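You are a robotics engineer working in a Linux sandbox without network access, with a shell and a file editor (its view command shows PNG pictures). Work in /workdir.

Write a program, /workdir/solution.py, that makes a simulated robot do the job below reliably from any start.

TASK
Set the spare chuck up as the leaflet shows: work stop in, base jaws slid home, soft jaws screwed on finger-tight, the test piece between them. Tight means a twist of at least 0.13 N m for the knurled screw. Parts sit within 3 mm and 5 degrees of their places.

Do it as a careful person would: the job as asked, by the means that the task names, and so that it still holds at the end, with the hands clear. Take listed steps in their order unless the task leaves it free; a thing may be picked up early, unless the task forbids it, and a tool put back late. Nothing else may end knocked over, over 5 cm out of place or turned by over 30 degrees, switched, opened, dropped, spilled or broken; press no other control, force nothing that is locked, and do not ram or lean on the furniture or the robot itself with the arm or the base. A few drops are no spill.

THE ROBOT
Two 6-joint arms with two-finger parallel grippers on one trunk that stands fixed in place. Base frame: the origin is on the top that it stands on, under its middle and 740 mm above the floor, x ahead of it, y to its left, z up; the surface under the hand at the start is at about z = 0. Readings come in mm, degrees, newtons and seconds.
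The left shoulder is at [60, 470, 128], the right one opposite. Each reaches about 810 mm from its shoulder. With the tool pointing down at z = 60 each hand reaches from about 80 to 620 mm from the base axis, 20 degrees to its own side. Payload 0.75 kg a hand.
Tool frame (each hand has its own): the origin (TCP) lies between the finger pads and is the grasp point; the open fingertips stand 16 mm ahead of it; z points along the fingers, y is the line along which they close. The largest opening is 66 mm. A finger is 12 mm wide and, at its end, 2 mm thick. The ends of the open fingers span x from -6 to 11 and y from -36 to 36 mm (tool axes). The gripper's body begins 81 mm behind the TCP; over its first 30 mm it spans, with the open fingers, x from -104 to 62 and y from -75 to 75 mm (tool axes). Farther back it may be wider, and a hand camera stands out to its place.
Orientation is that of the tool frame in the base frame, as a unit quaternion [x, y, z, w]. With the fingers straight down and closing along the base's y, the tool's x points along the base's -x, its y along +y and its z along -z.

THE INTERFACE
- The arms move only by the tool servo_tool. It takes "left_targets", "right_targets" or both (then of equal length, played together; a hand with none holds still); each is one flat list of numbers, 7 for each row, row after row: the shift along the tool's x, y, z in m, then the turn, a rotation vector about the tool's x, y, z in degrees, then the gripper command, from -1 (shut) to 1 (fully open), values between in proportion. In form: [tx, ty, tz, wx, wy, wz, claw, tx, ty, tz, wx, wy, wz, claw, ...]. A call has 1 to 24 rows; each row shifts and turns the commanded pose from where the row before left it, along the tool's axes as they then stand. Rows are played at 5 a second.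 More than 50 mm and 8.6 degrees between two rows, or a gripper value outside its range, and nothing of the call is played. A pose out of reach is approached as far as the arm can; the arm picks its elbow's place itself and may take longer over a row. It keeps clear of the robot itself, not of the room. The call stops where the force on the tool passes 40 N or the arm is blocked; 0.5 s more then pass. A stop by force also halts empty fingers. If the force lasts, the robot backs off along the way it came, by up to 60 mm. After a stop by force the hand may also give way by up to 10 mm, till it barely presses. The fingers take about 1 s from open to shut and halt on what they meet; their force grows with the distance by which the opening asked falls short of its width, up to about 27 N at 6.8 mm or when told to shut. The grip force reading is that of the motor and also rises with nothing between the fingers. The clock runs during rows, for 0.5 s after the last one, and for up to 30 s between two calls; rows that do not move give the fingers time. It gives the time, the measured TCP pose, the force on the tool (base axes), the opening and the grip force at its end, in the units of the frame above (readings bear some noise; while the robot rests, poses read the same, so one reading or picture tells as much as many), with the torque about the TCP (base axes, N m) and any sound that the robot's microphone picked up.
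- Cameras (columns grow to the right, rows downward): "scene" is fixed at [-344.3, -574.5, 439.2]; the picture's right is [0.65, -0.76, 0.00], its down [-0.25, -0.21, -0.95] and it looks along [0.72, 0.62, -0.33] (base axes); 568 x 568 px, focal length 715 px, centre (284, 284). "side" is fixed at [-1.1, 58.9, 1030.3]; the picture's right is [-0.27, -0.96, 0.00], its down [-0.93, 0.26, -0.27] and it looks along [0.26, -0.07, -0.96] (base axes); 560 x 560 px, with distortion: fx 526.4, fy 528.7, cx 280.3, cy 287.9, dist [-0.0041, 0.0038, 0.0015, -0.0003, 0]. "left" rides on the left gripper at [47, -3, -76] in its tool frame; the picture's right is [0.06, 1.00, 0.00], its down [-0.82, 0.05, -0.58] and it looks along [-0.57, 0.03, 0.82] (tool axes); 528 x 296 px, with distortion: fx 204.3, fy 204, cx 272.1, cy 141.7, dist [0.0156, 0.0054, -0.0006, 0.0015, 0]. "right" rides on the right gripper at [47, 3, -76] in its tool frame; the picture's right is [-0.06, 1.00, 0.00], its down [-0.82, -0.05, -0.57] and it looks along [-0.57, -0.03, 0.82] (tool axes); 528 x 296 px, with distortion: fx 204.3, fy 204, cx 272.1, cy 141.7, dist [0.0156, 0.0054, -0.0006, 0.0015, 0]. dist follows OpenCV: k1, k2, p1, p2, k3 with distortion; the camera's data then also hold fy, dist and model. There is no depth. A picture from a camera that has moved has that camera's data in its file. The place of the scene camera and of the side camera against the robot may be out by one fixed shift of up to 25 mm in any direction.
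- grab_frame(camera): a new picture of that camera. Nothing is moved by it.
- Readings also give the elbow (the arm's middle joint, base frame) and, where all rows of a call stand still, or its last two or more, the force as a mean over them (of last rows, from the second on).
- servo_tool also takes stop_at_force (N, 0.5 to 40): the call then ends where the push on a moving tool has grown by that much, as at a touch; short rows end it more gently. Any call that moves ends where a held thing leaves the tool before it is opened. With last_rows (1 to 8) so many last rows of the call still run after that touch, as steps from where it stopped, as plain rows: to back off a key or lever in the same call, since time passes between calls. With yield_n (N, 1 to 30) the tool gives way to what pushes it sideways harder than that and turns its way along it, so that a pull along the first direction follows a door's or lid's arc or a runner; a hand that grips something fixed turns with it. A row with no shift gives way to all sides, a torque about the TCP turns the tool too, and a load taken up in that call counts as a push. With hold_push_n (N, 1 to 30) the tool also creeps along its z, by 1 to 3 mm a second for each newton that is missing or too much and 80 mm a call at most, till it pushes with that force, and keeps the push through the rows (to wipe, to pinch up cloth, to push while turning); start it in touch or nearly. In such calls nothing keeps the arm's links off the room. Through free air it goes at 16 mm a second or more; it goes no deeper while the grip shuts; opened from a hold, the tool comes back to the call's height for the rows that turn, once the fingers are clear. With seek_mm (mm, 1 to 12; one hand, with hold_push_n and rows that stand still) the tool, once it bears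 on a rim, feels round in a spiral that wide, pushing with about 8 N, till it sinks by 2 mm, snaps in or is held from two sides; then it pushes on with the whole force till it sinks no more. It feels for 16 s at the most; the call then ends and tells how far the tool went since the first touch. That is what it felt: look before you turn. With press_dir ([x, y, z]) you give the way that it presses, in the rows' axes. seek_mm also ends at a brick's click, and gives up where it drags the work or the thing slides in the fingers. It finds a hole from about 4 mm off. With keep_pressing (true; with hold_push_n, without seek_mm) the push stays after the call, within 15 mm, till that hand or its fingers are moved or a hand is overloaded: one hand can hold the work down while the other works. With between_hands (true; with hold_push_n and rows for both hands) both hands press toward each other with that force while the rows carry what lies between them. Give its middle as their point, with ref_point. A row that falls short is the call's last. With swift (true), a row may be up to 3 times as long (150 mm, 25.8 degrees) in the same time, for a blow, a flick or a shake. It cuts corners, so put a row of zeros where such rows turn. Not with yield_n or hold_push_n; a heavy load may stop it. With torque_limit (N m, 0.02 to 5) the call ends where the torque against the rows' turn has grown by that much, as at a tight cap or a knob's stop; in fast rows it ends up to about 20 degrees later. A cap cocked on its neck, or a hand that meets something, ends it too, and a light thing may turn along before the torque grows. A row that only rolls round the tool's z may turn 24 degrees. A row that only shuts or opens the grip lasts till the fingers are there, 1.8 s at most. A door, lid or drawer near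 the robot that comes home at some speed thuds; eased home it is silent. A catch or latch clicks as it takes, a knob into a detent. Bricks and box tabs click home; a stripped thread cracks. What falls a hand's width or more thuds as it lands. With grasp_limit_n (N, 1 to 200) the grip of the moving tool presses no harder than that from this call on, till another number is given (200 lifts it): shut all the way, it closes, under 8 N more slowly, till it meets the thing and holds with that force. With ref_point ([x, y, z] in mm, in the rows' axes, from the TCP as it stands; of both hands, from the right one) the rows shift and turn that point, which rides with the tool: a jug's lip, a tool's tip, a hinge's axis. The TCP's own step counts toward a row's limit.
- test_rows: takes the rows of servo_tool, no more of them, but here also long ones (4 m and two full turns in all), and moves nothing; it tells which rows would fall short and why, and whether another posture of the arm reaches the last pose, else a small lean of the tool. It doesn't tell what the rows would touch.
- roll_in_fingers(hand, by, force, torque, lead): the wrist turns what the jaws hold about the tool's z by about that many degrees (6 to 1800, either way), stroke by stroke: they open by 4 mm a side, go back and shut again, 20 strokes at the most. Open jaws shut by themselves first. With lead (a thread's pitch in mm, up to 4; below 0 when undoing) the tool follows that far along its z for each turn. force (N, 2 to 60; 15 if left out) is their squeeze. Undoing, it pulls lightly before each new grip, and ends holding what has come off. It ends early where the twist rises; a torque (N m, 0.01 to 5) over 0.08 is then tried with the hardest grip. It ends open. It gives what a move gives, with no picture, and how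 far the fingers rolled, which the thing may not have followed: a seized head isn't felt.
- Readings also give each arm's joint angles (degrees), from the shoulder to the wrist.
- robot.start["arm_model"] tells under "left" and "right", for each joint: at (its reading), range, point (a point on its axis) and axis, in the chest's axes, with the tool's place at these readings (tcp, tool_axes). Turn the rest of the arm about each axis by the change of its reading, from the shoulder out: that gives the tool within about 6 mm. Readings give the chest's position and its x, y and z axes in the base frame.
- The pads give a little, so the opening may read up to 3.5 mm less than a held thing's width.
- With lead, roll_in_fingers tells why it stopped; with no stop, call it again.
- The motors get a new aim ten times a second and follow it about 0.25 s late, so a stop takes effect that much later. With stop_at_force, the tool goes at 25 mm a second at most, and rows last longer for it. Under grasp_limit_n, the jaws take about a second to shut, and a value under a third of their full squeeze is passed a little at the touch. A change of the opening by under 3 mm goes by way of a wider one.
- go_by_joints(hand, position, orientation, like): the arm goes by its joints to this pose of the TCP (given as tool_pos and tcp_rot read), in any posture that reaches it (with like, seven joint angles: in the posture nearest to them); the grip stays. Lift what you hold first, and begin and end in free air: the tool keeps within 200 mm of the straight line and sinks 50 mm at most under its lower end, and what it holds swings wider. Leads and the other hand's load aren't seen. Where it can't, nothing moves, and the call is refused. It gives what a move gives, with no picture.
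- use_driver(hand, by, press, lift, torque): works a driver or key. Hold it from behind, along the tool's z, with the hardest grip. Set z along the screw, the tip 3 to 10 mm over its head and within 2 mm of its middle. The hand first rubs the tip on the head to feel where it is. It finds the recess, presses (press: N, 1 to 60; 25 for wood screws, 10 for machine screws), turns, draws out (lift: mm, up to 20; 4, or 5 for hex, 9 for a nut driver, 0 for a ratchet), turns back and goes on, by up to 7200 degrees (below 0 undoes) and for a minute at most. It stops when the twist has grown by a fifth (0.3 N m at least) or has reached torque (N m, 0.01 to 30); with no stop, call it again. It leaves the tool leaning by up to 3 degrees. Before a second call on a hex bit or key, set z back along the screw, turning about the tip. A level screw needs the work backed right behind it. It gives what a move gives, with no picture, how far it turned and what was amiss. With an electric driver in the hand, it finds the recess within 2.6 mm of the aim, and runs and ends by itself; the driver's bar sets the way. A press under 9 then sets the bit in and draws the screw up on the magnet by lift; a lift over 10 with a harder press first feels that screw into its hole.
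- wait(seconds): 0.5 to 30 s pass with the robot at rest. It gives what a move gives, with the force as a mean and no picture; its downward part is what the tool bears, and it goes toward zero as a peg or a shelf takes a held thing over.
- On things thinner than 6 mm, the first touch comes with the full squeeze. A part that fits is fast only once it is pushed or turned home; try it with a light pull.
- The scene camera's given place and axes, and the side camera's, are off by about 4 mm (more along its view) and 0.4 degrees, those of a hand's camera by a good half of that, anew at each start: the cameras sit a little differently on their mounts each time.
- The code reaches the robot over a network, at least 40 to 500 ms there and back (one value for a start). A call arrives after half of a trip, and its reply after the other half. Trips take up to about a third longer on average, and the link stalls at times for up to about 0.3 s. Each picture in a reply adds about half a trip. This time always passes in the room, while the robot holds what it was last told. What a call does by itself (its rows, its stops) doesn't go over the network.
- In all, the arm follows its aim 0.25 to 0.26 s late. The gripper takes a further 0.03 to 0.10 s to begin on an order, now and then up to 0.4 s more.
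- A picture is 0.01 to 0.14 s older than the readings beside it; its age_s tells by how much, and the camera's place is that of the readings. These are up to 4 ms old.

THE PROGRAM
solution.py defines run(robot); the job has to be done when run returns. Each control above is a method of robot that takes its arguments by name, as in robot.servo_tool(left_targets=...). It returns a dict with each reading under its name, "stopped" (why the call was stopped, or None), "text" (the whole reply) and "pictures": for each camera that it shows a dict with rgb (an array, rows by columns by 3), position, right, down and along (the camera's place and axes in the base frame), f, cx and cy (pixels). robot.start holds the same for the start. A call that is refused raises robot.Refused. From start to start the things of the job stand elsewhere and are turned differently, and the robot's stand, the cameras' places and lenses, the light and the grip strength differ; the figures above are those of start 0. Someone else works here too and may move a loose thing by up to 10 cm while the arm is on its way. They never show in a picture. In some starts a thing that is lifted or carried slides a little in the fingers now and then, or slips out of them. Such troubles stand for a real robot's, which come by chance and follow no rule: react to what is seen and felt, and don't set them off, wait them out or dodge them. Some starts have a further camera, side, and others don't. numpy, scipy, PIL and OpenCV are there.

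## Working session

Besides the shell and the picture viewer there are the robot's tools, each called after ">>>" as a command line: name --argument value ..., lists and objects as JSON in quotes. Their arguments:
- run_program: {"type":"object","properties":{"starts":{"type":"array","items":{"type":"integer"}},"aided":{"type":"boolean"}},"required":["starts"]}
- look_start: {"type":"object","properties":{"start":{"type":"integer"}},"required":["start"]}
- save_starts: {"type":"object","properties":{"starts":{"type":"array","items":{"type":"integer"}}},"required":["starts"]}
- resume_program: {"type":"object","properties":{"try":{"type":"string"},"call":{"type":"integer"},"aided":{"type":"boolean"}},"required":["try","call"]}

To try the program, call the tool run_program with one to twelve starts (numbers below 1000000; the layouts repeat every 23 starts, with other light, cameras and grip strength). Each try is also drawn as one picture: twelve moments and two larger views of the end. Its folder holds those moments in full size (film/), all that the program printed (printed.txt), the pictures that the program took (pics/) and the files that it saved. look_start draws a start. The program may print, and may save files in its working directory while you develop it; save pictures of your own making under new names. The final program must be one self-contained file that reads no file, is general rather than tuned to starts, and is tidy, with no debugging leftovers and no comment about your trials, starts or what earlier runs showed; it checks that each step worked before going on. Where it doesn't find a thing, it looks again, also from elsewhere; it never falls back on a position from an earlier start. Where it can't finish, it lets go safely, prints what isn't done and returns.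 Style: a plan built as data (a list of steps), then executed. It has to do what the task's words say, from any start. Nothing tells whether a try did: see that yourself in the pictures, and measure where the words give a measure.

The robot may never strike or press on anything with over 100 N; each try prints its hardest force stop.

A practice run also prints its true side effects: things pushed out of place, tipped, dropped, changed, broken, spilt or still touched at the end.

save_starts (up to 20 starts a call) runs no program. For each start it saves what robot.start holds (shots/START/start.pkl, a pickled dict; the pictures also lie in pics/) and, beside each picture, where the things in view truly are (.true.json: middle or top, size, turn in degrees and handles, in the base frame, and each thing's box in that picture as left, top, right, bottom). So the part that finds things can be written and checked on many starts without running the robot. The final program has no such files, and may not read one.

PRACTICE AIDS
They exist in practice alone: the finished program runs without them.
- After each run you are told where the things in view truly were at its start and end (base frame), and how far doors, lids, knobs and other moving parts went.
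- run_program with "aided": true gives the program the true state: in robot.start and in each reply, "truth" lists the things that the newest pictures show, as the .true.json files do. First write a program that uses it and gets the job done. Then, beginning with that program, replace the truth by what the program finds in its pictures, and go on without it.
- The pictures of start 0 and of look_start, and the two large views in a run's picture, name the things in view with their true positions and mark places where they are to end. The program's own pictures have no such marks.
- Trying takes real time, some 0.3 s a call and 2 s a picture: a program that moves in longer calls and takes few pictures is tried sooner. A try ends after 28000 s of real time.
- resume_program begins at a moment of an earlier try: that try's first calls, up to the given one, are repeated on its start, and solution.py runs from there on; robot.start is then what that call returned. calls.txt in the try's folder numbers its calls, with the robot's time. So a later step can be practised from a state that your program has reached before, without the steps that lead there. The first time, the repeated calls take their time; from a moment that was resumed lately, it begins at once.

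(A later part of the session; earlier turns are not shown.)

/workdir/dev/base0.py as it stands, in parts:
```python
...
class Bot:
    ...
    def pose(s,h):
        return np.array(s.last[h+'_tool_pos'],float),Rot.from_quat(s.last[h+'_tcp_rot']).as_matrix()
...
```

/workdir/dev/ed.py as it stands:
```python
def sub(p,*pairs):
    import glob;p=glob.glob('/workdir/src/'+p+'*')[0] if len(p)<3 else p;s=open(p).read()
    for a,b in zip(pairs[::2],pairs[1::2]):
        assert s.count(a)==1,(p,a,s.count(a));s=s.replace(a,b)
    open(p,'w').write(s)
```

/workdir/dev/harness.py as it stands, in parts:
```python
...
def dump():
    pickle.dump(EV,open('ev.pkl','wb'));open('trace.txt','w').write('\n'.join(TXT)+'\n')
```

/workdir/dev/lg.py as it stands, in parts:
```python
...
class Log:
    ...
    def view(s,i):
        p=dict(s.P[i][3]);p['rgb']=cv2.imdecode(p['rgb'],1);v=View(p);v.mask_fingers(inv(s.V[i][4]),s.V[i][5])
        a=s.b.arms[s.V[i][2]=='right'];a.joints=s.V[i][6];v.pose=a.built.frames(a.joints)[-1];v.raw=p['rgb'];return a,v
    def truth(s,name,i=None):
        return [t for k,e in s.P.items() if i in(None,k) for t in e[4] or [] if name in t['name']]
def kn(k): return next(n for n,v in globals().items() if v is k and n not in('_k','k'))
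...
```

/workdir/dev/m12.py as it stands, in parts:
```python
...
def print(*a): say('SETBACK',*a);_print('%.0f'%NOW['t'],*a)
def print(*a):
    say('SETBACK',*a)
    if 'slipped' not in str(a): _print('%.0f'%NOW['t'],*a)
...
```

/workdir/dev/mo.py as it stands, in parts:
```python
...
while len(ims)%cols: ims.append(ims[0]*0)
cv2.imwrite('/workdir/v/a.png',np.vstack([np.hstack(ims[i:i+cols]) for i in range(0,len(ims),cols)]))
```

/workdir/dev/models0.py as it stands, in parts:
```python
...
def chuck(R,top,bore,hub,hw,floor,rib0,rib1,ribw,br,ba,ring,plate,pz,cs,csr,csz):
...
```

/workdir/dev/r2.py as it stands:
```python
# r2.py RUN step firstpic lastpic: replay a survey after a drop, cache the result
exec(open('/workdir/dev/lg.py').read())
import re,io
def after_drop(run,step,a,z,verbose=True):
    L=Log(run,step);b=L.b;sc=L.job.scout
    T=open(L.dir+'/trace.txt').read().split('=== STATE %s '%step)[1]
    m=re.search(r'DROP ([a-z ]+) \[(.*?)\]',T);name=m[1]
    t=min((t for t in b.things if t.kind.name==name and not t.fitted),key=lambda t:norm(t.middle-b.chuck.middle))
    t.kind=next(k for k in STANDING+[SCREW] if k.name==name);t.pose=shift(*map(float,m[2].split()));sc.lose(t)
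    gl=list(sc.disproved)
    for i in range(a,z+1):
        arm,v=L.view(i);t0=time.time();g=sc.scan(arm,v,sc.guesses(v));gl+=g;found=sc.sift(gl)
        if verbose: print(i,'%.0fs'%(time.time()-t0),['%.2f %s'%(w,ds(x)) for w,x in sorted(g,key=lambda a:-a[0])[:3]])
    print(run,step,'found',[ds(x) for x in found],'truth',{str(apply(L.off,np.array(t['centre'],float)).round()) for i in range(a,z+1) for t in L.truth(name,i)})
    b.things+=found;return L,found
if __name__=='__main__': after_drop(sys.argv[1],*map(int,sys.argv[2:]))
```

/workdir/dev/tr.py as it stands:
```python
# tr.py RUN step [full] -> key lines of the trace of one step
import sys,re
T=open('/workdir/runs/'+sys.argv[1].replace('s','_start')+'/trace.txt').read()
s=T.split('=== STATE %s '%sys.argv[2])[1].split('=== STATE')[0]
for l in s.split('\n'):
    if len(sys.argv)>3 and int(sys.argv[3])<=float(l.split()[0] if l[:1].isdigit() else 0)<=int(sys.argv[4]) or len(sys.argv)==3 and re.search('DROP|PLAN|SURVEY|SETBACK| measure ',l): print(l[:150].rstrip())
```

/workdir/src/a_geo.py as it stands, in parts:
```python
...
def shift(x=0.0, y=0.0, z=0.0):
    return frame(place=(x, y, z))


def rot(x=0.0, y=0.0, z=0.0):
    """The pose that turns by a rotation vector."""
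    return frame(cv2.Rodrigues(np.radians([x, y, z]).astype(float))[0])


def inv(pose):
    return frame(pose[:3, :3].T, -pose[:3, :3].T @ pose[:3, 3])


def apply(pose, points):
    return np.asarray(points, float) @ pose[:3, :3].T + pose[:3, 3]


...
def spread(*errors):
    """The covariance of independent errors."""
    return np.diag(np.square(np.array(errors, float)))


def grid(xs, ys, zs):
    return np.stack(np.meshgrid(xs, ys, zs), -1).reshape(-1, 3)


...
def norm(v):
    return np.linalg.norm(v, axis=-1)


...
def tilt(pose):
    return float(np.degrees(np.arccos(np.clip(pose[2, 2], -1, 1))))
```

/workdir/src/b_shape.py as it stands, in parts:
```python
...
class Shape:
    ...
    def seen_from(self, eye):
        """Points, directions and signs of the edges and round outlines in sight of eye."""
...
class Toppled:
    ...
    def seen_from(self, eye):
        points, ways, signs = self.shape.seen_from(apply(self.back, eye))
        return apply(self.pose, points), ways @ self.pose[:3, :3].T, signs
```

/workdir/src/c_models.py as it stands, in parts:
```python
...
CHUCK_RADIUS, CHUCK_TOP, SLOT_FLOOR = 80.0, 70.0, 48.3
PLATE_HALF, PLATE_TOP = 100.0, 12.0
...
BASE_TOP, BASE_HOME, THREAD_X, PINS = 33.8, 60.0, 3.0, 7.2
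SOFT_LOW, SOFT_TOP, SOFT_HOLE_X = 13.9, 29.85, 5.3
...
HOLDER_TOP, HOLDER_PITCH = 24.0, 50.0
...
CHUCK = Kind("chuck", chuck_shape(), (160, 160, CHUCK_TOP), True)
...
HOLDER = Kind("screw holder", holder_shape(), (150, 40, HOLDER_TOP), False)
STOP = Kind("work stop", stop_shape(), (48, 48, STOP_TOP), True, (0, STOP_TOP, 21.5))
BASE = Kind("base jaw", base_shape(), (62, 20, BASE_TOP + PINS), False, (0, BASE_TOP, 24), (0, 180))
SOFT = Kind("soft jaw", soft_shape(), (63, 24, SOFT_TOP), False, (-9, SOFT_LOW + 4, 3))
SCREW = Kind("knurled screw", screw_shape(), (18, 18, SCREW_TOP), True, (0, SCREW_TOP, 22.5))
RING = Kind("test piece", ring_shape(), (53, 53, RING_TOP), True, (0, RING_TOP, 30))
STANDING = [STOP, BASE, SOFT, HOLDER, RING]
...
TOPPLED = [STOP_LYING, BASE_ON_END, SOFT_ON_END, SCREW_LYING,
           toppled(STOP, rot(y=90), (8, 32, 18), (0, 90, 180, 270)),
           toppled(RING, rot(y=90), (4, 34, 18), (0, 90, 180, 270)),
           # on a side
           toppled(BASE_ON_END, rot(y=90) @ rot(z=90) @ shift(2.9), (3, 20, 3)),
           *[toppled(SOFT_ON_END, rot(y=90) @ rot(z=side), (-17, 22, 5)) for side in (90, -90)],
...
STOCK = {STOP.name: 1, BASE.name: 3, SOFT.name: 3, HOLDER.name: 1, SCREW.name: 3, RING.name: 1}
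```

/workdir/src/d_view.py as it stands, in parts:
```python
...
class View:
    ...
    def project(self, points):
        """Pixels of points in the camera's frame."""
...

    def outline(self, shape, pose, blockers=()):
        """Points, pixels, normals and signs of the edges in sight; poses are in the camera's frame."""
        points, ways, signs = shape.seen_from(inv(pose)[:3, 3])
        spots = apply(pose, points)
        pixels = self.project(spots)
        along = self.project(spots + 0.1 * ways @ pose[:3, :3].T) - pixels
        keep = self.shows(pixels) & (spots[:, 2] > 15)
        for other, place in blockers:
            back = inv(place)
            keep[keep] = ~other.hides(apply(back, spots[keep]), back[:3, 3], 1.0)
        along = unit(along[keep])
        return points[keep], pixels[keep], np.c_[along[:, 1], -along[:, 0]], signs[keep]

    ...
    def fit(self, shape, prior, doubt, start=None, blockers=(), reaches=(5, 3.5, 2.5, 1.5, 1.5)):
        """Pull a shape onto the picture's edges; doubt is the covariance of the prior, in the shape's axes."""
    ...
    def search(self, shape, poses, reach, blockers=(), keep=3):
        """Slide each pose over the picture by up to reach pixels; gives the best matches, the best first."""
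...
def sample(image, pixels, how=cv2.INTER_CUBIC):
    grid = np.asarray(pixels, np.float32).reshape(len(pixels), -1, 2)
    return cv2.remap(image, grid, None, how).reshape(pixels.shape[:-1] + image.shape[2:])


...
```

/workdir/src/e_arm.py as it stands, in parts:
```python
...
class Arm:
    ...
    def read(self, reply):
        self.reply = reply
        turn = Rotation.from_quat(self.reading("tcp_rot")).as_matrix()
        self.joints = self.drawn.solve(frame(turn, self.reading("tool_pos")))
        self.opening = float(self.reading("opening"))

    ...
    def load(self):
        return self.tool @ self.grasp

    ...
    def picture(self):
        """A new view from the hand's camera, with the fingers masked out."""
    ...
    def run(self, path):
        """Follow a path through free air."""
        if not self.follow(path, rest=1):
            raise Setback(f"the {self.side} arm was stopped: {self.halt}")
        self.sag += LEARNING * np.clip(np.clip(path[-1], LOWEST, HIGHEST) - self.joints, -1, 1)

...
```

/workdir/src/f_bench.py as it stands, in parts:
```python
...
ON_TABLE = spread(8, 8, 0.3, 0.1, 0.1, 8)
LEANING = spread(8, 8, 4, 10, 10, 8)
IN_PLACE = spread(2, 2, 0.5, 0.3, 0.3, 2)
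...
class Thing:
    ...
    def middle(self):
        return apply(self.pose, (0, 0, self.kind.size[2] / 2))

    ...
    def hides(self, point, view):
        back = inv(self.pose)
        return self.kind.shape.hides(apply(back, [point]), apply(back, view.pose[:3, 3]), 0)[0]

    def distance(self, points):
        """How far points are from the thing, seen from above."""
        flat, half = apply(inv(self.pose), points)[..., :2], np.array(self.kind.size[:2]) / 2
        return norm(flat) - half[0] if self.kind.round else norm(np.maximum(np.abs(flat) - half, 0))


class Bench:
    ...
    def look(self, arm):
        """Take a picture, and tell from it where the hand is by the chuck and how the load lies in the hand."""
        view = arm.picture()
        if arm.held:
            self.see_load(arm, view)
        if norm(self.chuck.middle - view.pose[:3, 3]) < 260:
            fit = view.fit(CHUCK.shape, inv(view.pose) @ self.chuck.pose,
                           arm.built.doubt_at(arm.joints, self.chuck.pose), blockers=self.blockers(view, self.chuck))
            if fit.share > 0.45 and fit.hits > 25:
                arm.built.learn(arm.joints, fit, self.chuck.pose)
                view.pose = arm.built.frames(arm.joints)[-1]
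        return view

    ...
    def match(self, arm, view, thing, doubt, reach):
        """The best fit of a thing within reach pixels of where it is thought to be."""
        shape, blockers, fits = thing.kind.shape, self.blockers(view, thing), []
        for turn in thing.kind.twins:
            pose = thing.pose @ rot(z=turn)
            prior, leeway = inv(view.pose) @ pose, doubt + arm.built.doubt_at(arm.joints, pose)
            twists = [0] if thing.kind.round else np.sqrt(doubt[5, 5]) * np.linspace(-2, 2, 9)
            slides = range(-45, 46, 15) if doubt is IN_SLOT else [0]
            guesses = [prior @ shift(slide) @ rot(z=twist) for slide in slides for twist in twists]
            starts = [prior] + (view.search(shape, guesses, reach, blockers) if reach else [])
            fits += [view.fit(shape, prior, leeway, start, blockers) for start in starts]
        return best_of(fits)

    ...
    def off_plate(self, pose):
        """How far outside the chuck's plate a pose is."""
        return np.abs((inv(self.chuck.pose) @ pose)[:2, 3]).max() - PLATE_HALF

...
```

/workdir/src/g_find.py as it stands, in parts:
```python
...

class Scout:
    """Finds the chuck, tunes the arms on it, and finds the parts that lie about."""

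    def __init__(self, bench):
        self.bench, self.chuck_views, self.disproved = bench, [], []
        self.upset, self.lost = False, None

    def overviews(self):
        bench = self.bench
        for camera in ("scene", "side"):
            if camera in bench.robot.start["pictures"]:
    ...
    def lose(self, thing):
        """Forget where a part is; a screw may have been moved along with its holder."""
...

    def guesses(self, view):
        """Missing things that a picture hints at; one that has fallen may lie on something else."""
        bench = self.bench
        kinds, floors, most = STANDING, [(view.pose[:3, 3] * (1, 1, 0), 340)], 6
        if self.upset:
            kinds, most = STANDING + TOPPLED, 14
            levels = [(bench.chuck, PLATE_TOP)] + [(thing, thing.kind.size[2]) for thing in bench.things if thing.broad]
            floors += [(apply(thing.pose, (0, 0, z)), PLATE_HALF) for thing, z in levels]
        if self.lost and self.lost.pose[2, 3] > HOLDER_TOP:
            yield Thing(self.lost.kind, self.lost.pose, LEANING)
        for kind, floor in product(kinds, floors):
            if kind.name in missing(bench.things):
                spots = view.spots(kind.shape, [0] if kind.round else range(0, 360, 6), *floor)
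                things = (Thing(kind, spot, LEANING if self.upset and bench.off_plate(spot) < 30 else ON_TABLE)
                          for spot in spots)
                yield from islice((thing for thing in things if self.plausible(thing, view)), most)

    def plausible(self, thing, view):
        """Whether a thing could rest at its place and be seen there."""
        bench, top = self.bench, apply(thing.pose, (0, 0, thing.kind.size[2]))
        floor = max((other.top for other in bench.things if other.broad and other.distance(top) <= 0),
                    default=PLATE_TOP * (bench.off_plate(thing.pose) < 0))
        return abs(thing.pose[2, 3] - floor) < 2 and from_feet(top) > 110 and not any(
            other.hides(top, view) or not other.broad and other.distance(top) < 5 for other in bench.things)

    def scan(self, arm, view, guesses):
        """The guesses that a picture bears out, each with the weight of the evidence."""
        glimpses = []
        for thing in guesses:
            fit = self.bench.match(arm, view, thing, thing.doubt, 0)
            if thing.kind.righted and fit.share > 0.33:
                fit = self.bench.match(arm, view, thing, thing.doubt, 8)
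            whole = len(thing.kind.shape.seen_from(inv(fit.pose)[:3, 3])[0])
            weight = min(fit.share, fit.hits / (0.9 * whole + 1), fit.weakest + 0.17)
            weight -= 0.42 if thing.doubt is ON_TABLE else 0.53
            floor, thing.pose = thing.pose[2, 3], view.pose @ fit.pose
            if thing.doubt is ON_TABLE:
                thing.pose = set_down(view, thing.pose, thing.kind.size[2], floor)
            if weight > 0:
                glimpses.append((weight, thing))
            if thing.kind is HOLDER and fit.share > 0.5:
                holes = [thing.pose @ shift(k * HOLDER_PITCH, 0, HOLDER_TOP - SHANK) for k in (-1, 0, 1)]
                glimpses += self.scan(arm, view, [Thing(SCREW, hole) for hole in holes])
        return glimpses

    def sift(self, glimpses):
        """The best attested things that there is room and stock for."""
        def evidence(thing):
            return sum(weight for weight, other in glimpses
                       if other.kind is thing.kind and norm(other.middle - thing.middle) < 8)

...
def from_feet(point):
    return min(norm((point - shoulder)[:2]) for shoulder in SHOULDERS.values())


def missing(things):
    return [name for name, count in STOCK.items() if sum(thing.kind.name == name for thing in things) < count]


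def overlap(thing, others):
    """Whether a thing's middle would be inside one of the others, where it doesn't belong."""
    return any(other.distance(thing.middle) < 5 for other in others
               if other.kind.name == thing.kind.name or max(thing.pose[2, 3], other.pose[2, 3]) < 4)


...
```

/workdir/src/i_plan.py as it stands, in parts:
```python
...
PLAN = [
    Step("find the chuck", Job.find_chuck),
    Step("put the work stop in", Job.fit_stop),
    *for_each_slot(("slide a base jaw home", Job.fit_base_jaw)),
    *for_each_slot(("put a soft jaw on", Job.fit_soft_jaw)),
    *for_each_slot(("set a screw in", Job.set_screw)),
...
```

```bash
cd /workdir && cat > dev/r3.py <<'EOF'
# cache the benches of the cases where no plan was found
exec(open('/workdir/dev/r2.py').read().split("if __name__")[0])
class PK(pickle.Pickler):
    def persistent_id(s,o):
        if isinstance(o,Kind): return kn(o)
        if isinstance(o,type) and globals().get(o.__name__) is o and o.__module__=='__main__': return o.__name__
C={'a':('037s97',3,37,40),'b':('037s94',4,55,56),'c':('037s92',5,300,302),'d':('037s96',5,115,115),'e':('037s95',10,176,183),'f':('037s93',8,115,123)}
for k in sys.argv[1]:
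    L,found=after_drop(*C[k],verbose=False);PK(open(f'/workdir/v/case_{k}.bin','wb')).dump((L.job,C[k][1],found))
EOF
(python3 dev/r3.py abd & python3 dev/r3.py cef; wait); python3 dev/tr.py 037s96 4 1112 1130; python3 dev/tr.py 037s96 4 1347 1356
```

```text
037s97 3 found ['TOPPLED6 [290. 281.   0.] 13'] truth {'[288. 284.  10.]', '[304. 338.  21.]', '[182.   3.  69.]'}
037s94 4 found ['TOPPLED6 [248. -88.   0.] 54'] truth {'[246. -85.  10.]', '[318. 161.  69.]', '[228. 109.  69.]'}
037s96 5 found ['SOFT [269. -25.  69.] 178'] truth {'[268. -24.  85.]', '[ 219. -252.   15.]', '[ 305. -287.   15.]'}
037s92 5 found ['TOPPLED8 [191.  25.  65.] -90'] truth {'[ 173. -142.   15.]', '[ 241. -284.   15.]', '[257.   8.  82.]'}
037s95 10 found ['HOLDER [ 400. -219.    0.] 71'] truth {'[228.  51. 102.]', '[342. -10. 105.]', '[323. 105. 102.]'}
037s93 8 found ['HOLDER [ 260. -162.    0.] 93', 'SCREW [ 260. -162.    5.] 93', 'SCREW [ 263. -213.    5.] 93', 'SCREW_LYING [143.  72.  73.] -7'] truth {'[127.  42. 102.]', '[ 263. -212.   25.]', '[ 261. -162.   25.]'}
1114 350  travel<slide 15 l [28.6 0.9 36.8 0.2 1.2 -0.0] o19.8 F[-1 4 -2]  stops so far: 1, the hardest at 42 N
1114   pic 64 see_load base jaw 0.65/0.53 142 [0.1 -0.0 0.3 -0.1 0.0 0.2]
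1114   pic 64 look chuck 0.00/0.00 0 [0.0 0.0 0.0 0.0 0.0 0.0]
1117 352  move<settle 6 l [53.6 -0.1 26.7 0.0 5.7 -0.3] o19.8 F[-3 6 -3]  stops so far: 1, the hardest at 42 N
1119 353  move<settle 5 l [54.1 0.2 4.6 0.1 5.5 -0.1] o19.8 F[0 -0 -0]  stops so far: 1, the hardest at 42 N
1120 354  press<noses_in 4 l [48.8 0.2 5.8 0.1 5.2 -0.1] o19.8 F[3 -6 -3]  stops so far: 1, the hardest at 42 N
1122 355  press<noses_in 8 l [48.6 0.2 -2.8 0.0 5.4 -0.1] o19.8 F[1 -2 2]  stops so far: 1, the hardest at 42 N
1123 356  press<noses_in 2 l [47.0 -0.1 -2.9 -0.1 5.0 0.1] o19.8 F[3 -7 -4]  stops so far: 1, the hardest at 42 N
1123   pic 65 see_load base jaw 0.63/0.37 108 [-17.6 0.5 -11.0 0.5 30.1 0.1]
1123   pic 65 look chuck 1.00/0.79 39 [-0.2 0.0 0.1 0.0 -0.0 -0.0]
1128 358  press<slide 24 l [26.2 -18.2 3.4 -34.9 18.0 19.4] o0.0 F[0 -1 1]  stops so far: 1, the hardest at 42 N stopped in row 14 (left hand): the he
1128 359 go_by take_aim<press 0 l [25.5 -17.9 3.3 -35.0 18.1 19.6] o0.0 F[2 -4 -1]  stops so far: 1, the hardest at 42 N
1128 SETBACK slide a base jaw home (slot 3): the base jaw has slipped from the fingers
1129 360  ease<recover 1 l [376.5 -60.3 98.6] o0.0 F[3 -5 -0]  stops so far: 1, the hardest at 42 N
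1130 361  grip<recover 1 l [375.7 -60.1 100.9] o8.0 F[1 -3 -2]  stops so far: 1, the hardest at 42 N
1347 394  travel<take 5 r [379.5 -81.4 117.2] o38.0 F[2 1 1]  stops so far: 1, the hardest at 42 N
1347   pic 78 look chuck 0.92/0.72 70 [0.0 0.0 -0.1 0.0 -0.0 -0.0]
1347   pic 78 measure base jaw 0.73/0.71 173 [4.9 -0.1 -6.1 0.9 -2.1 0.6]
1349 396  move<settle 2 r [379.2 -83.7 119.4] o38.0 F[4 4 0]  stops so far: 1, the hardest at 42 N
1351 397  move<settle 6 r [380.2 -84.0 88.2] o38.0 F[0 0 2]  stops so far: 1, the hardest at 42 N
1352 398  grip<shut_on 1 r [380.3 -84.0 86.2] o19.8 F[0 -1 2]  stops so far: 1, the hardest at 42 N
1354 399  move<pick 5 r [37.2 -1.3 24.0 -1.7 2.2 -0.5] o0.0 F[0 -0 -2]  stops so far: 1, the hardest at 42 N
1354 SETBACK slide a base jaw home (slot 3): the base jaw has slipped from the fingers
1354 400  ease<recover 1 l [278.0 399.3 230.7] o66.1 F[-1 2 -1]  stops so far: 1, the hardest at 42 N stopped in row 1 (right hand): the held thing le
1355 401 go_by take_aim<ease 0 l [278.0 399.3 230.7] o66.1 F[1 -0 1]  stops so far: 1, the hardest at 42 N
1356 402  grip<recover 1 l [278.0 399.3 230.7] o66.1 F[1 0 0]  stops so far: 1, the hardest at 42 N
```

```bash
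cd /workdir
cat > dev/mv.py <<'EOF'
# mv.py scale cols RUN:pic[:name] ... -> v/a.png, crops around the chuck or the named loose part
exec(open('/workdir/dev/lg.py').read())
sc=float(sys.argv[1]);cols=int(sys.argv[2]);ims=[];LL={}
for a in sys.argv[3:]:
    run,i,*c=a.split(':');L=LL.get(run) or Log(run,1);LL[run]=L;arm,v=L.view(int(i));im=v.raw
    if c:
        x,y=v.project(apply(inv(v.pose),np.array(eval(c[0]),float))).astype(int);im=cv2.copyMakeBorder(im,*[600]*4,0)[y+530:y+670,x+520:x+680]
    im=(255*(im[...,::-1]/255.)**0.8).astype(np.uint8);im=cv2.resize(im,None,fx=sc,fy=sc,interpolation=cv2.INTER_CUBIC);cv2.putText(im,run[3:]+':'+i,(3,14),0,.5,(0,255,255),1);ims.append(im)
while len(ims)%cols: ims.append(ims[0]*0)
cv2.imwrite('/workdir/v/a.png',np.vstack([np.hstack(ims[i:i+cols]) for i in range(0,len(ims),cols)]))
EOF
python3 dev/mv.py 1.7 4 037s91:{27,28,37,38}:339,50,80 037s92:{280,281,282,283}:257,8,82 037s95:{160,161,162}:342,-10,105 037s93:{89,90}:127,42,102 037s96:{66,67,79}:379,-81,68
```

```text
(no output)
```

View /workdir/v/a.png

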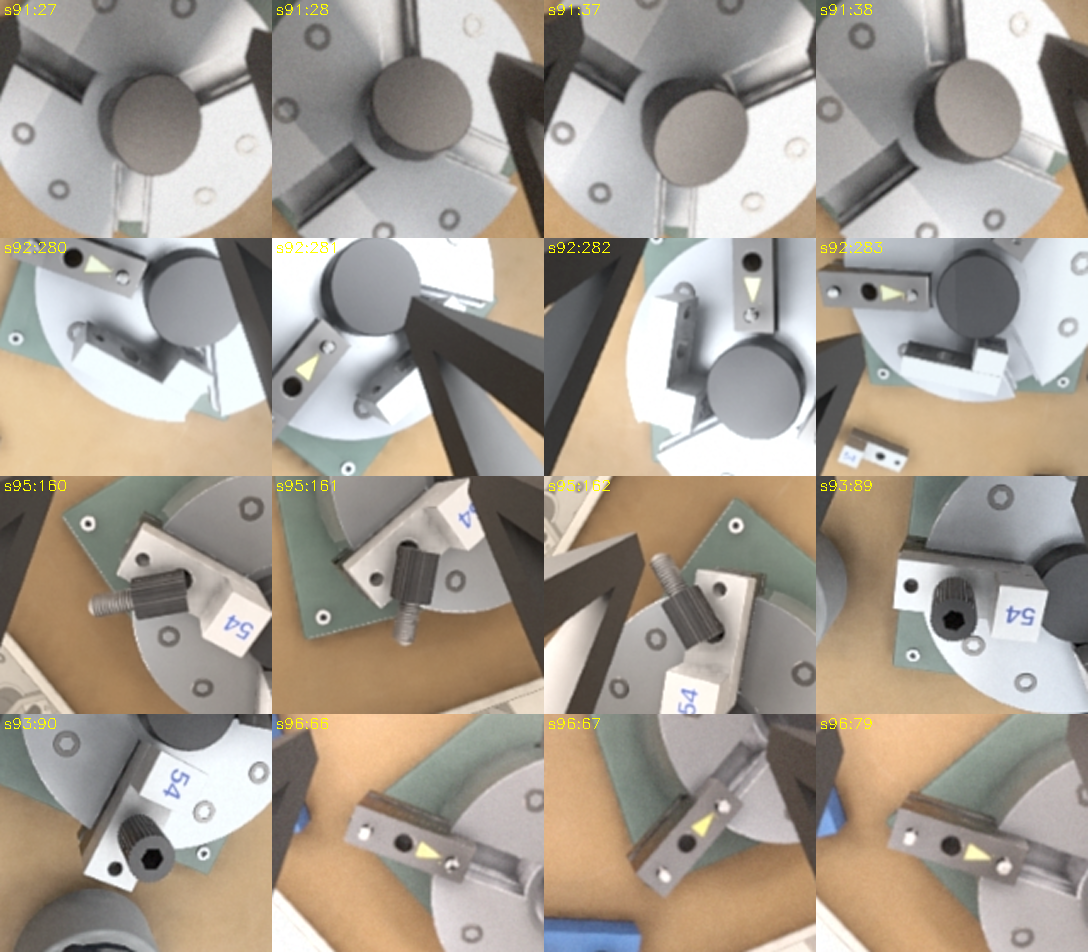

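```bash
cd /workdir && cat > dev/r4.py <<'EOF'
# list the first survey after each drop; save as benchmark
exec(open('/workdir/dev/lg.py').read())
import re
B=[]
for d in sorted(glob.glob('runs/037_*')+glob.glob('runs/026_*')+glob.glob('runs/029_*')+glob.glob('runs/030_*')):
    TT=open(d+'/trace.txt').read()
    if 'slipped from' not in TT: continue
    L=Log(d,1)
    for T in TT.split('=== STATE ')[1:]:
        m=re.search(r'SETBACK[^\n]*: the ([a-z ]+) has slipped',T)
        if not m: continue
        step=int(T.split()[0]);name=m[1];R=T[m.end():];a,z=map(int,re.search(r'SURVEY pics (\d+) (\d+)',R).groups())
        V=L.V[a][3];spot=V[:3,3]+V[:3,2]*250;dm=re.search(r'DROP [a-z ]+ \[(.*?)\]',T);spot=np.array(dm[1].split(),float) if dm else np.r_[spot[:2],100 if L.b.chuck.distance(spot)<60 else 22]
        known=[p[:3,3] for n,p,f in L.P[a][5] if n==name]+[p[:3,3] for n,p,f in L.P[a-1][5] if n==name=='knurled screw']
        tr=[apply(L.off,np.array(t['centre'],float)) for i in range(a,z+1) for t in L.truth(name,i)];tr=[t for t in tr if all(norm((t-k)[:2])>9 for k in known)]
        nx=re.search(r'SETBACK[^\n]*: ([^\n]*)',R);t=tr[0] if tr else None
        B.append((d,step,name,a,z,spot,t));print(len(B)-1,L.name,step,name.split()[0],'n%d'%(z-a+1),None if t is None else '%s r%.0f d%.0f'%(t.round().astype(int),norm((t-L.b.chuck.pose[:3,3])[:2]),norm((t-spot)[:2])),nx[1][:7]+'..'+nx[1][-12:] if nx else 'ok')
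pickle.dump(B,open('v/bench.pkl','wb'))
EOF
python3 dev/r4.py
```

```text
0 026s23 3 base n5 [199 237  10] r203 d164 ok
1 026s33 4 base n1 [357 291  21] r240 d110 ok
2 026s40 2 base n2 [356 241  21] r142 d116 ok
3 026s42 3 base n2 [209 302  21] r212 d139 the bas.. the fingers
4 026s44 4 base n1 [166 342  21] r313 d7 somethi..he left hand
5 029s39 7 soft n1 [ 307 -178   15] r223 d93 ok
6 029s45 8 knurled n9 [445 -81   9] r166 d59 the knu.. the fingers
7 030s61 1 work n1 [337 279  17] r257 d4 ok
8 030s65 3 base n1 [202 301  21] r212 d12 ok
9 030s65 5 soft n4 [226 -51  31] r142 d137 ok
10 037s91 1 work n7 [343  51  80] r4 d8 the fin.. on the part
11 037s91 2 base n1 [127 133  10] r230 d102 ok
12 037s91 3 base n2 [355 279  10] r232 d6 ok
13 037s91 4 base n2 [325 265  10] r217 d14 ok
14 037s91 5 soft n1 [84 24 12] r258 d156 ok
15 037s91 6 soft n1 [482 -41  12] r167 d162 the sof..in its place
16 037s91 7 soft n5 [ 215 -257   15] r330 d247 the sof..where it was
17 037s91 8 knurled n12 [ 283 -163    9] r219 d153 ok
18 037s91 9 knurled n7 [431 -81   9] r158 d54 ok
19 037s91 10 knurled n9 [ 353 -187    9] r235 d181 ok
20 037s92 1 work n1 [434 166  17] r203 d138 the wor..where it was
21 037s92 2 base n5 [ 1 59 10] r269 d200 ok
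22 037s92 3 base n35 [ 1 59 10] r269 d380 the bas.. the fingers
23 037s92 5 soft n10 [257   8  82] r40 d18 no hand..to its place
24 037s93 1 work n6 [304 213  23] r205 d107 ok
25 037s93 2 base n1 [202 208  10] r167 d64 ok
26 037s93 3 base n1 [110 189  10] r168 d21 the bas.. the fingers
27 037s93 4 base n1 [167 227  21] r186 d6 ok
28 037s93 5 soft n1 [ 105 -122   12] r184 d25 the sof.. the fingers
29 037s93 6 soft n1 [ 187 -102   15] r144 d5 ok
30 037s93 7 soft n1 [ 201 -142   12] r184 d44 ok
31 037s93 8 knurled n26 [127  42 102] r63 d3 no hand..to its place
32 037s94 1 work n2 [427 275  17] r216 d9 ok
33 037s94 2 base n7 [ -7 257  10] r330 d248 ok
34 037s94 3 base n1 [335 243  21] r142 d12 ok
35 037s94 4 base n3 [246 -85  10] r199 d136 no hand..to its place
36 037s94 5 soft n1 [218 -13  15] r141 d8 no hand..to its place
37 037s95 1 work n2 [437 192  17] r202 d14 ok
38 037s95 2 base n1 [316 239  10] r191 d75 ok
39 037s95 3 base n5 [457 258  21] r265 d177 ok
40 037s95 4 base n11 [404 248  10] r227 d213 ok
41 037s95 5 soft n1 [ 260 -150   12] r203 d155 ok
42 037s95 6 soft n3 [ 336 -230   10] r283 d163 ok
43 037s95 7 soft n8 [331 -16  97] r77 d3 the sof..where it was
44 037s95 8 knurled n13 [149 -23   9] r161 d128 ok
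45 037s95 9 knurled n12 [470 -66   9] r213 d173 ok
46 037s95 10 knurled n24 [342 -10 105] r78 d14 no hand..to its place
47 037s96 1 work n2 [481 -24  17] r155 d126 ok
48 037s96 2 base n5 [444 145  10] r183 d112 the bas..where it was
49 037s96 3 base n2 [394 131  17] r144 d70 ok
50 037s96 4 base n1 [411 173  21] r189 d7 the bas.. the fingers
51 037s96 5 soft n1 [268 -24  85] r67 d22 no hand..to its place
52 037s97 1 work n2 [282  19  87] r43 d11 ok
53 037s97 2 base n1 [182 171  21] r178 d10 ok
54 037s97 3 base n8 [288 284  10] r285 d182 no hand..to its place
55 037s97 4 base n1 [288 284  10] r285 d143 the bas..where it was
56 037s97 5 soft n6 [  88 -166   12] r229 d164 ok
57 037s97 7 soft n1 [ 193 -135   12] r147 d48 ok
58 037s97 8 knurled n10 [186 -35  79] r68 d37 ok
59 037s97 10 knurled n8 [ 347 -158   33] r193 d32 no hand..to its place
60 037s98 1 work n1 [273 252  17] r166 d170 the wor.. the fingers
61 037s98 2 base n2 [158 302  10] r199 d120 the for..measured one
62 037s98 3 base n1 [148 327  10] r226 d135 the bas.. the fingers
63 037s98 4 base n2 [278 259  21] r175 d93 ok
64 037s98 5 soft n1 [160 -71  12] r180 d75 ok
65 037s98 6 soft n4 [220 155 101] r56 d2 the sof..where it was
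66 037s98 7 soft n1 [ 183 -139   15] r245 d53 ok
67 037s98 8 knurled n4 [134 -23   9] r142 d95 ok
68 037s98 9 knurled n1 [ 309 -135   33] r268 d31 ok
69 037s98 10 knurled n28 [ 296 -103   45] r232 d44 the knu..where it was
```

```bash
cd /workdir && mkdir -p src_v3 && cp src/* src_v3/ && python3 - <<'EOF'
exec(open('dev/ed.py').read())
sub('d','''    def outline(self, shape, pose, blockers=()):''','''    def mask_edges(self, shapes):
        """Leave out the edges that these shapes, each with its pose, account for."""
        for pixels in [self.outline(*one, [other for other in shapes if other is not one])[1] for one in shapes]:
            for pixel in np.rint(pixels).astype(int):
                cv2.circle(self.free, pixel, 2, 0, -1)

    def outline(self, shape, pose, blockers=()):''')
sub('f','''LEANING = spread(8, 8, 4, 10, 10, 8)''','''LEANING = spread(8, 8, 6, 12, 12, 8)''',
'''            guesses = [prior @ shift(slide) @ rot(z=twist) for slide in slides for twist in twists]
''','''            guesses = [prior @ shift(slide) @ rot(z=twist) for slide in slides for twist in twists]
            if doubt is LEANING:
                guesses += [prior @ rot(*lean) for lean in grid(range(-28, 29, 14), range(-28, 29, 14), 0)]
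''')
sub('g','''            view = arm.picture()
            glimpses += self.scan(arm, view, self.guesses(view))
''','''            glimpses += self.glimpse(arm, bench.look(arm) if self.upset else arm.picture())
''',
'''    def guesses(self, view):
        """Missing things that a picture hints at; one that has fallen may lie on something else."""
        bench = self.bench
        kinds, floors, most = STANDING, [(view.pose[:3, 3] * (1, 1, 0), 340)], 6
        if self.upset:
            kinds, most = STANDING + TOPPLED, 14
            levels = [(bench.chuck, PLATE_TOP)] + [(thing, thing.kind.size[2]) for thing in bench.things if thing.broad]
            floors += [(apply(thing.pose, (0, 0, z)), PLATE_HALF) for thing, z in levels]
        if self.lost and self.lost.pose[2, 3] > HOLDER_TOP:
            yield Thing(self.lost.kind, self.lost.pose, LEANING)
        for kind, floor in product(kinds, floors):
''','''    def glimpse(self, arm, view):
        """What a picture shows of the missing things, each with the weight of the evidence."""
        if self.upset:
            view.mask_edges([(thing.kind.shape, inv(view.pose) @ thing.pose) for thing in self.bench.things
                             if thing.fitted or thing.kind is CHUCK])
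        return self.scan(arm, view, self.guesses(view))

    def guesses(self, view):
        """Missing things that a picture hints at; one that has fallen may lie on something else."""
        bench, below = self.bench, view.pose[:3, 3] * (1, 1, 0)
        kinds, floors = STANDING, [(below, 340, 6)]
        if self.upset:
            kinds, floors = [*STANDING, SCREW, *TOPPLED], [(below, 280, 12)] * TABLE
            floors += [(apply(thing.pose, (0, 0, z)), 135, 5) for thing in bench.things if thing.distance(below) < 130
                       for z in LEVELS.get(thing.kind.name, ())]
        for kind, (*floor, most) in product(kinds, floors):
''',
'''        floor = max((other.top for other in bench.things if other.broad and other.distance(top) <= 0),
                    default=PLATE_TOP * (bench.off_plate(thing.pose) < 0))
        return abs(thing.pose[2, 3] - floor) < 2 and from_feet(top) > 110 and not any(
            other.hides(top, view) or not other.broad and other.distance(top) < 5 for other in bench.things)
''','''        if from_feet(top) < 110 or any(other.hides(top, view) for other in bench.things):
            return False
        if thing.pose[2, 3] > SLOT_FLOOR - 5:
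            return bench.chuck.distance(top) < 22
        floor = max((other.top for other in bench.things if other.distance(top) < (1 if other.broad else 5)),
                    default=PLATE_TOP * (bench.off_plate(thing.pose) < 0))
        return abs(thing.pose[2, 3] - floor) < 2
''',
'''            if thing.kind.righted and fit.share > 0.33:''','''            if self.upset and fit.share > 0.33:''',
'''

class Scout:''','''# The heights at which a part that has fallen may stay on a thing, or on what is fitted to it.
LEVELS = {CHUCK.name: (PLATE_TOP, SLOT_FLOOR, CHUCK_TOP, SLOT_FLOOR + BASE_TOP, SLOT_FLOOR + BASE_TOP + SOFT_LOW),
          HOLDER.name: (HOLDER_TOP,)}
TABLE = 1


class Scout:''')
EOF
cat > dev/r5.py <<'EOF'
# r5.py TABLE maxpics case...: benchmark of the search after a drop
exec(open('/workdir/dev/lg.py').read())
B=pickle.load(open('/workdir/v/bench.pkl','rb'))
B+=[('runs/037_start96',4,'base jaw',66,68,np.array([376,-60,70.]),np.array([379,-82,68.])),('runs/037_start91',1,'work stop',37,39,np.array([339,50,70.]),np.array([343,51,80.]))]
TABLE=int(sys.argv[1])
for c in map(int,sys.argv[3:]):
    d,step,name,a,z,spot,true=B[c];L=Log(d,step);b=L.b;sc=L.job.scout
    if step==1: b.things+=[Thing(next(k for k in STANDING+[SCREW] if k.name==n),p) for n,p,f in L.P[a][5] if n in STOCK]+[Thing(STOP,shift())]
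    t=min((t for t in b.things if t.kind.name==name and not t.fitted),key=lambda t:norm(t.middle-b.chuck.middle))
    for n in missing(b.things): STOCK[n]-=1
    t.kind=next(k for k in STANDING+[SCREW] if k.name==name);t.pose=shift(*spot);sc.lose(t);gl=[];t0=time.time();o=[]
    for i in range(a,min(z+1,a+int(sys.argv[2]))):
        arm,v=L.view(i);arm.picture=lambda:v;g=sc.glimpse(arm,b.look(arm));gl+=g
        g=[(w,x) for w,x in g if x.kind.name==name and not overlap(x,b.things) and not(x.kind is SCREW and abs(x.pose[2,3]-5)<.1)]
        for near in (1,0):
            w,x=max(((w,x) for w,x in g if (norm(x.middle-true)<12)==near),key=lambda a:a[0],default=(0,None))
            if x: o.append('%s%.2f %s'%('+' if near else '-',w,kn(x.kind).replace('OPPLED',''))+(' e%.0f t%.0f'%(norm(x.middle-true),tilt(x.pose)) if near else str(x.middle.round().astype(int)) if w>.1 else ''))
        o.append('|')
    f=[x for x in sc.sift(gl) if x.kind.name==name and not(x.kind is SCREW and abs(x.pose[2,3]-5)<.1)]
    print(c,name[:5],'z%.0f'%true[2],'%.0fs'%(time.time()-t0),*o,'=>',['%s e%.0f'%(kn(x.kind),norm(x.middle-true)) for x in f],flush=True)
    STOCK.update({STOP.name: 1, BASE.name: 3, SOFT.name: 3, HOLDER.name: 1, SCREW.name: 3, RING.name: 1})
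EOF
(python3 dev/r5.py 0 3 10 23 31 43 46 70 47 > v/o1 2>&1 & python3 dev/r5.py 0 3 51 52 58 65 71 35 54 44 > v/o2 2>&1; wait); cat v/o1 v/o2
```

```text
10 work  z80 63s -0.03 STOP | -0.06 STOP_LYING | -0.05 STOP | => []
23 soft  z82 58s -0.05 T10 | -0.03 T10 | -0.12 T10[190 115  29] | => []
31 knurl z102 28s +0.13 SCREW e1 t0 | +0.18 SCREW e2 t1 -0.06 T11 | +0.19 SCREW e1 t1 -0.00 T11 | => ['SCREW e1']
43 soft  z97 67s +0.22 SOFT e1 t1 -0.25 T10[264 -42  92] | +0.23 SOFT e1 t1 -0.25 T10[264 -43  95] | +0.18 SOFT e2 t0 -0.21 SOFT_ON_END[329 -30 125] | => ['SOFT e1']
46 knurl z105 24s +0.05 SCREW_LYING e2 t5 -0.02 SCREW_LYING | +0.03 SCREW_LYING e1 t2 | +0.05 SCREW_LYING e2 t6 -0.03 SCREW_LYING | => []
70 base  z68 36s +0.15 BASE e2 t3 -0.06 BASE | +0.14 BASE e2 t3 -0.04 BASE | +0.11 BASE e2 t3 -0.06 BASE | => ['BASE e2']
47 work  z17 32s -0.02 STOP_LYING | | => []
51 soft  z85 26s +0.23 SOFT e1 t1 -0.23 T10[251  54 101] | => ['SOFT e1']
52 work  z87 49s +0.02 STOP e9 t8 -0.03 STOP_LYING | +0.09 STOP e1 t3 -0.06 T4 | => []
58 knurl z79 26s +0.06 SCREW_LYING e11 t13 -0.03 SCREW_LYING | +0.06 SCREW_LYING e1 t1 -0.06 SCREW | | => ['SCREW_LYING e5']
65 soft  z101 66s +0.14 SOFT e1 t8 -0.25 T10[160 199  85] | +0.10 SOFT e2 t8 -0.24 T10[225 199  83] | +0.06 SOFT e2 t8 -0.23 T10[225 199  85] | => ['SOFT e1']
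71 work  z80 61s | -0.07 STOP_LYING | | => []
35 base  z10 37s | | | => []
54 base  z10 38s | -0.10 BASE[312  80  42] | | => []
44 knurl z9 22s | | | => []
```

```bash
cd /workdir && python3 - <<'EOF'
exec(open('dev/ed.py').read())
sub('g','''thing.pose) for thing in self.bench.things
                             if thing.fitted or thing.kind is CHUCK])''','''thing.pose) for thing in self.bench.things])''')
s=open('dev/r5.py').read()
i=s.index("    for i in range(a,min")
open('dev/r6.py','w').write(s[:i].replace("TABLE=int","ims=[];TABLE=int")+'''    for i in range(a,a+int(sys.argv[2])):
        arm,v=L.view(i);arm.picture=lambda:v;b.look(arm);v.mask_edges([(x.kind.shape,inv(v.pose)@x.pose) for x in b.things]);best=[]
        for x in sc.guesses(v):
            if norm((x.middle-true)[:2])<18:
                f0=b.match(arm,v,x,x.doubt,0);f=b.match(arm,v,x,x.doubt,8);whole=len(x.kind.shape.seen_from(inv(f.pose)[:3,3])[0]);y=Thing(x.kind,v.pose@f.pose)
                best.append((min(f.share,f.hits/(.9*whole+1),f.weakest+.17),'%s first %.2f then %.2f/%.2f/%.2f e%.0f t%.0f'%(ds(x),f0.share,f.share,f.hits/(.9*whole+1),f.weakest,norm(y.middle-true),tilt(y.pose)),y))
        best.sort(key=lambda a:-a[0]);print(c,i,len(best));[print('   ',x[1]) for x in best[:3]]
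        im=v.raw[...,::-1].copy();im[v.free==0,0]//=2;im=cv2.resize(im,None,fx=3,fy=3,interpolation=cv2.INTER_CUBIC)
        if best:
            for p in v.outline(best[0][2].kind.shape,inv(v.pose)@best[0][2].pose)[1]: cv2.circle(im,(p*3+1).astype(int),1,(0,0,255),-1)
        x,y=(v.project(apply(inv(v.pose),true))*3).astype(int);ims.append(cv2.copyMakeBorder(im,*[600]*4,0)[y+450:y+750,x+440:x+760])
cv2.imwrite('v/a.png',np.vstack([np.hstack(ims[k::2]) for k in (0,1)]))
''')
EOF
python3 dev/r6.py 0 2 10 71 23
```

```text
Traceback (most recent call last):
  File "/workdir/dev/r6.py", line 13, in <module>
    arm,v=L.view(i);arm.picture=lambda:v;b.look(arm);v.mask_edges([(x.kind.shape,inv(v.pose)@x.pose) for x in b.things]);best=[]
                                                     ~~~~~~~~~~~~^^^^^^^^^^^^^^^^^^^^^^^^^^^^^^^^^^^^^^^^^^^^^^^^^^^^^^^
  File "<string>", line 442, in mask_edges
  File "<string>", line 452, in outline
  File "<string>", line 427, in shows
  File "<string>", line 563, in sample
ValueError: cannot reshape array of size 0 into shape (0,newaxis,2)
```

View /workdir/v/a.png

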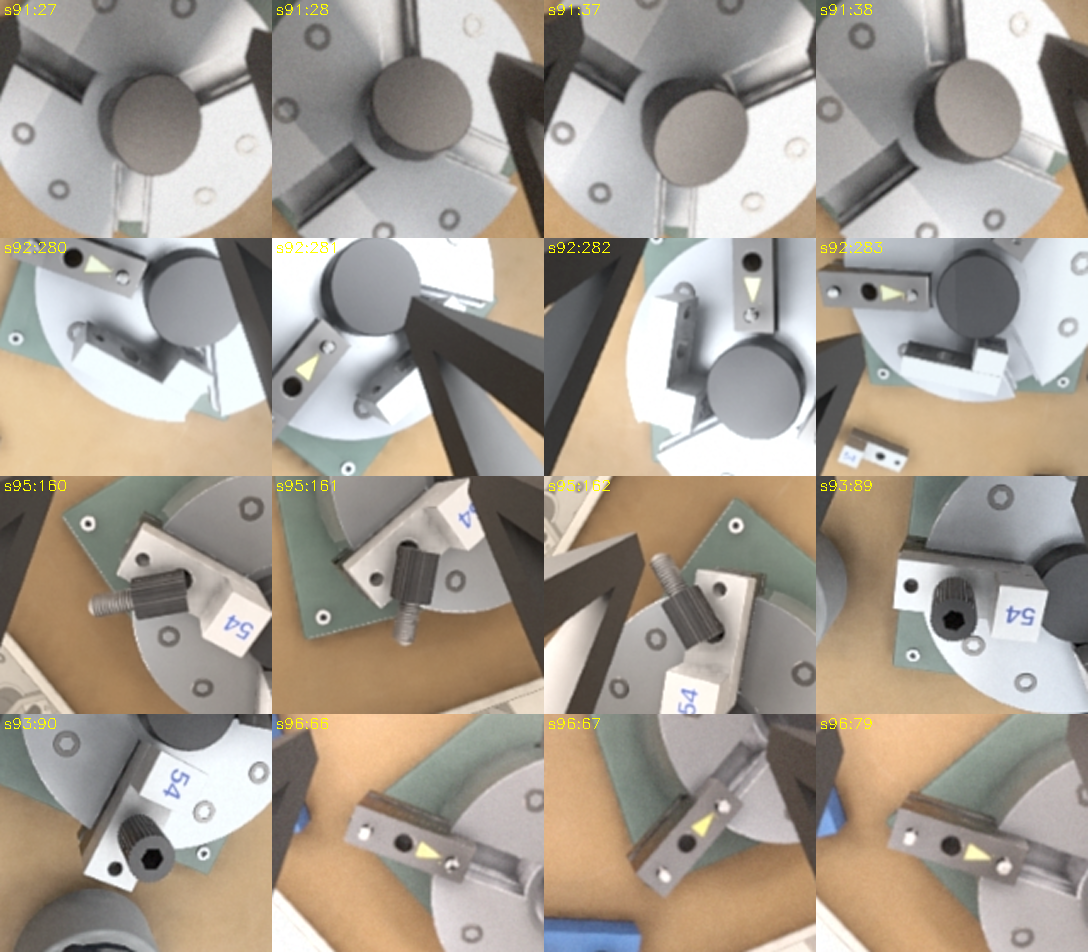

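```bash
cd /workdir && python3 - <<'EOF'
exec(open('dev/ed.py').read())
sub('d','''    grid = np.asarray(pixels, np.float32).reshape(len(pixels), -1, 2)
    return cv2.remap(image, grid, None, how).reshape(pixels.shape[:-1] + image.shape[2:])
''','''    shape = pixels.shape[:-1] + image.shape[2:]
    if not len(pixels):
        return np.zeros(shape)
    return cv2.remap(image, np.asarray(pixels, np.float32).reshape(len(pixels), -1, 2), None, how).reshape(shape)
''')
EOF
python3 dev/r6.py 0 2 10 71 23
```

```text
10 27 10
    STOP [350.  51.  48.] 0 first 0.77 then 0.79/0.56/0.63 e12 t21
    STOP_LYING [342.  57.  70.] 162 first 0.35 then 0.64/0.51/0.55 e8 t34
    STOP [336.  63.  82.] 0 first 0.57 then 0.57/0.50/0.45 e24 t9
10 28 8
    STOP [336.  63.  82.] 0 first 0.56 then 0.61/0.53/0.57 e16 t7
    STOP [350.  51.  48.] 0 first 0.75 then 0.75/0.47/0.64 e6 t27
    TOPPLED9 [346.  55.  70.] 0 first 0.48 then 0.58/0.44/0.47 e12 t19
71 37 14
    STOP_LYING [352.  55.  70.] 24 first 0.29 then 0.76/0.64/0.58 e8 t40
    STOP [352.  47.  48.] 0 first 0.68 then 0.68/0.46/0.54 e8 t25
    TOPPLED9 [338.  63.  96.] 0 first 0.34 then 0.49/0.43/0.33 e30 t17
71 38 16
    STOP [338.  61.  82.] 0 first 0.54 then 0.54/0.50/0.44 e23 t10
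    TOPPLED9 [338.  63.  96.] 0 first 0.53 then 0.53/0.49/0.45 e28 t11
    STOP_LYING [334.  61.  96.] -126 first 0.28 then 0.50/0.46/0.33 e30 t39
23 280 4
    TOPPLED7 [257.  11.  48.] 156 first 0.35 then 0.44/0.25/0.09 e15 t25
    SOFT [255.  13.  70.] 174 first 0.29 then 0.29/0.19/0.12 e6 t2
    SOFT [265.   1.  48.] 174 first 0.43 then 0.44/0.08/0.32 e19 t8
23 281 2
    TOPPLED7 [257.   9.  48.] 156 first 0.55 then 0.55/0.13/0.14 e16 t12
    SOFT [253.   3.  48.] 162 first 0.00 then 1.00/0.05/0.53 e29 t14
```

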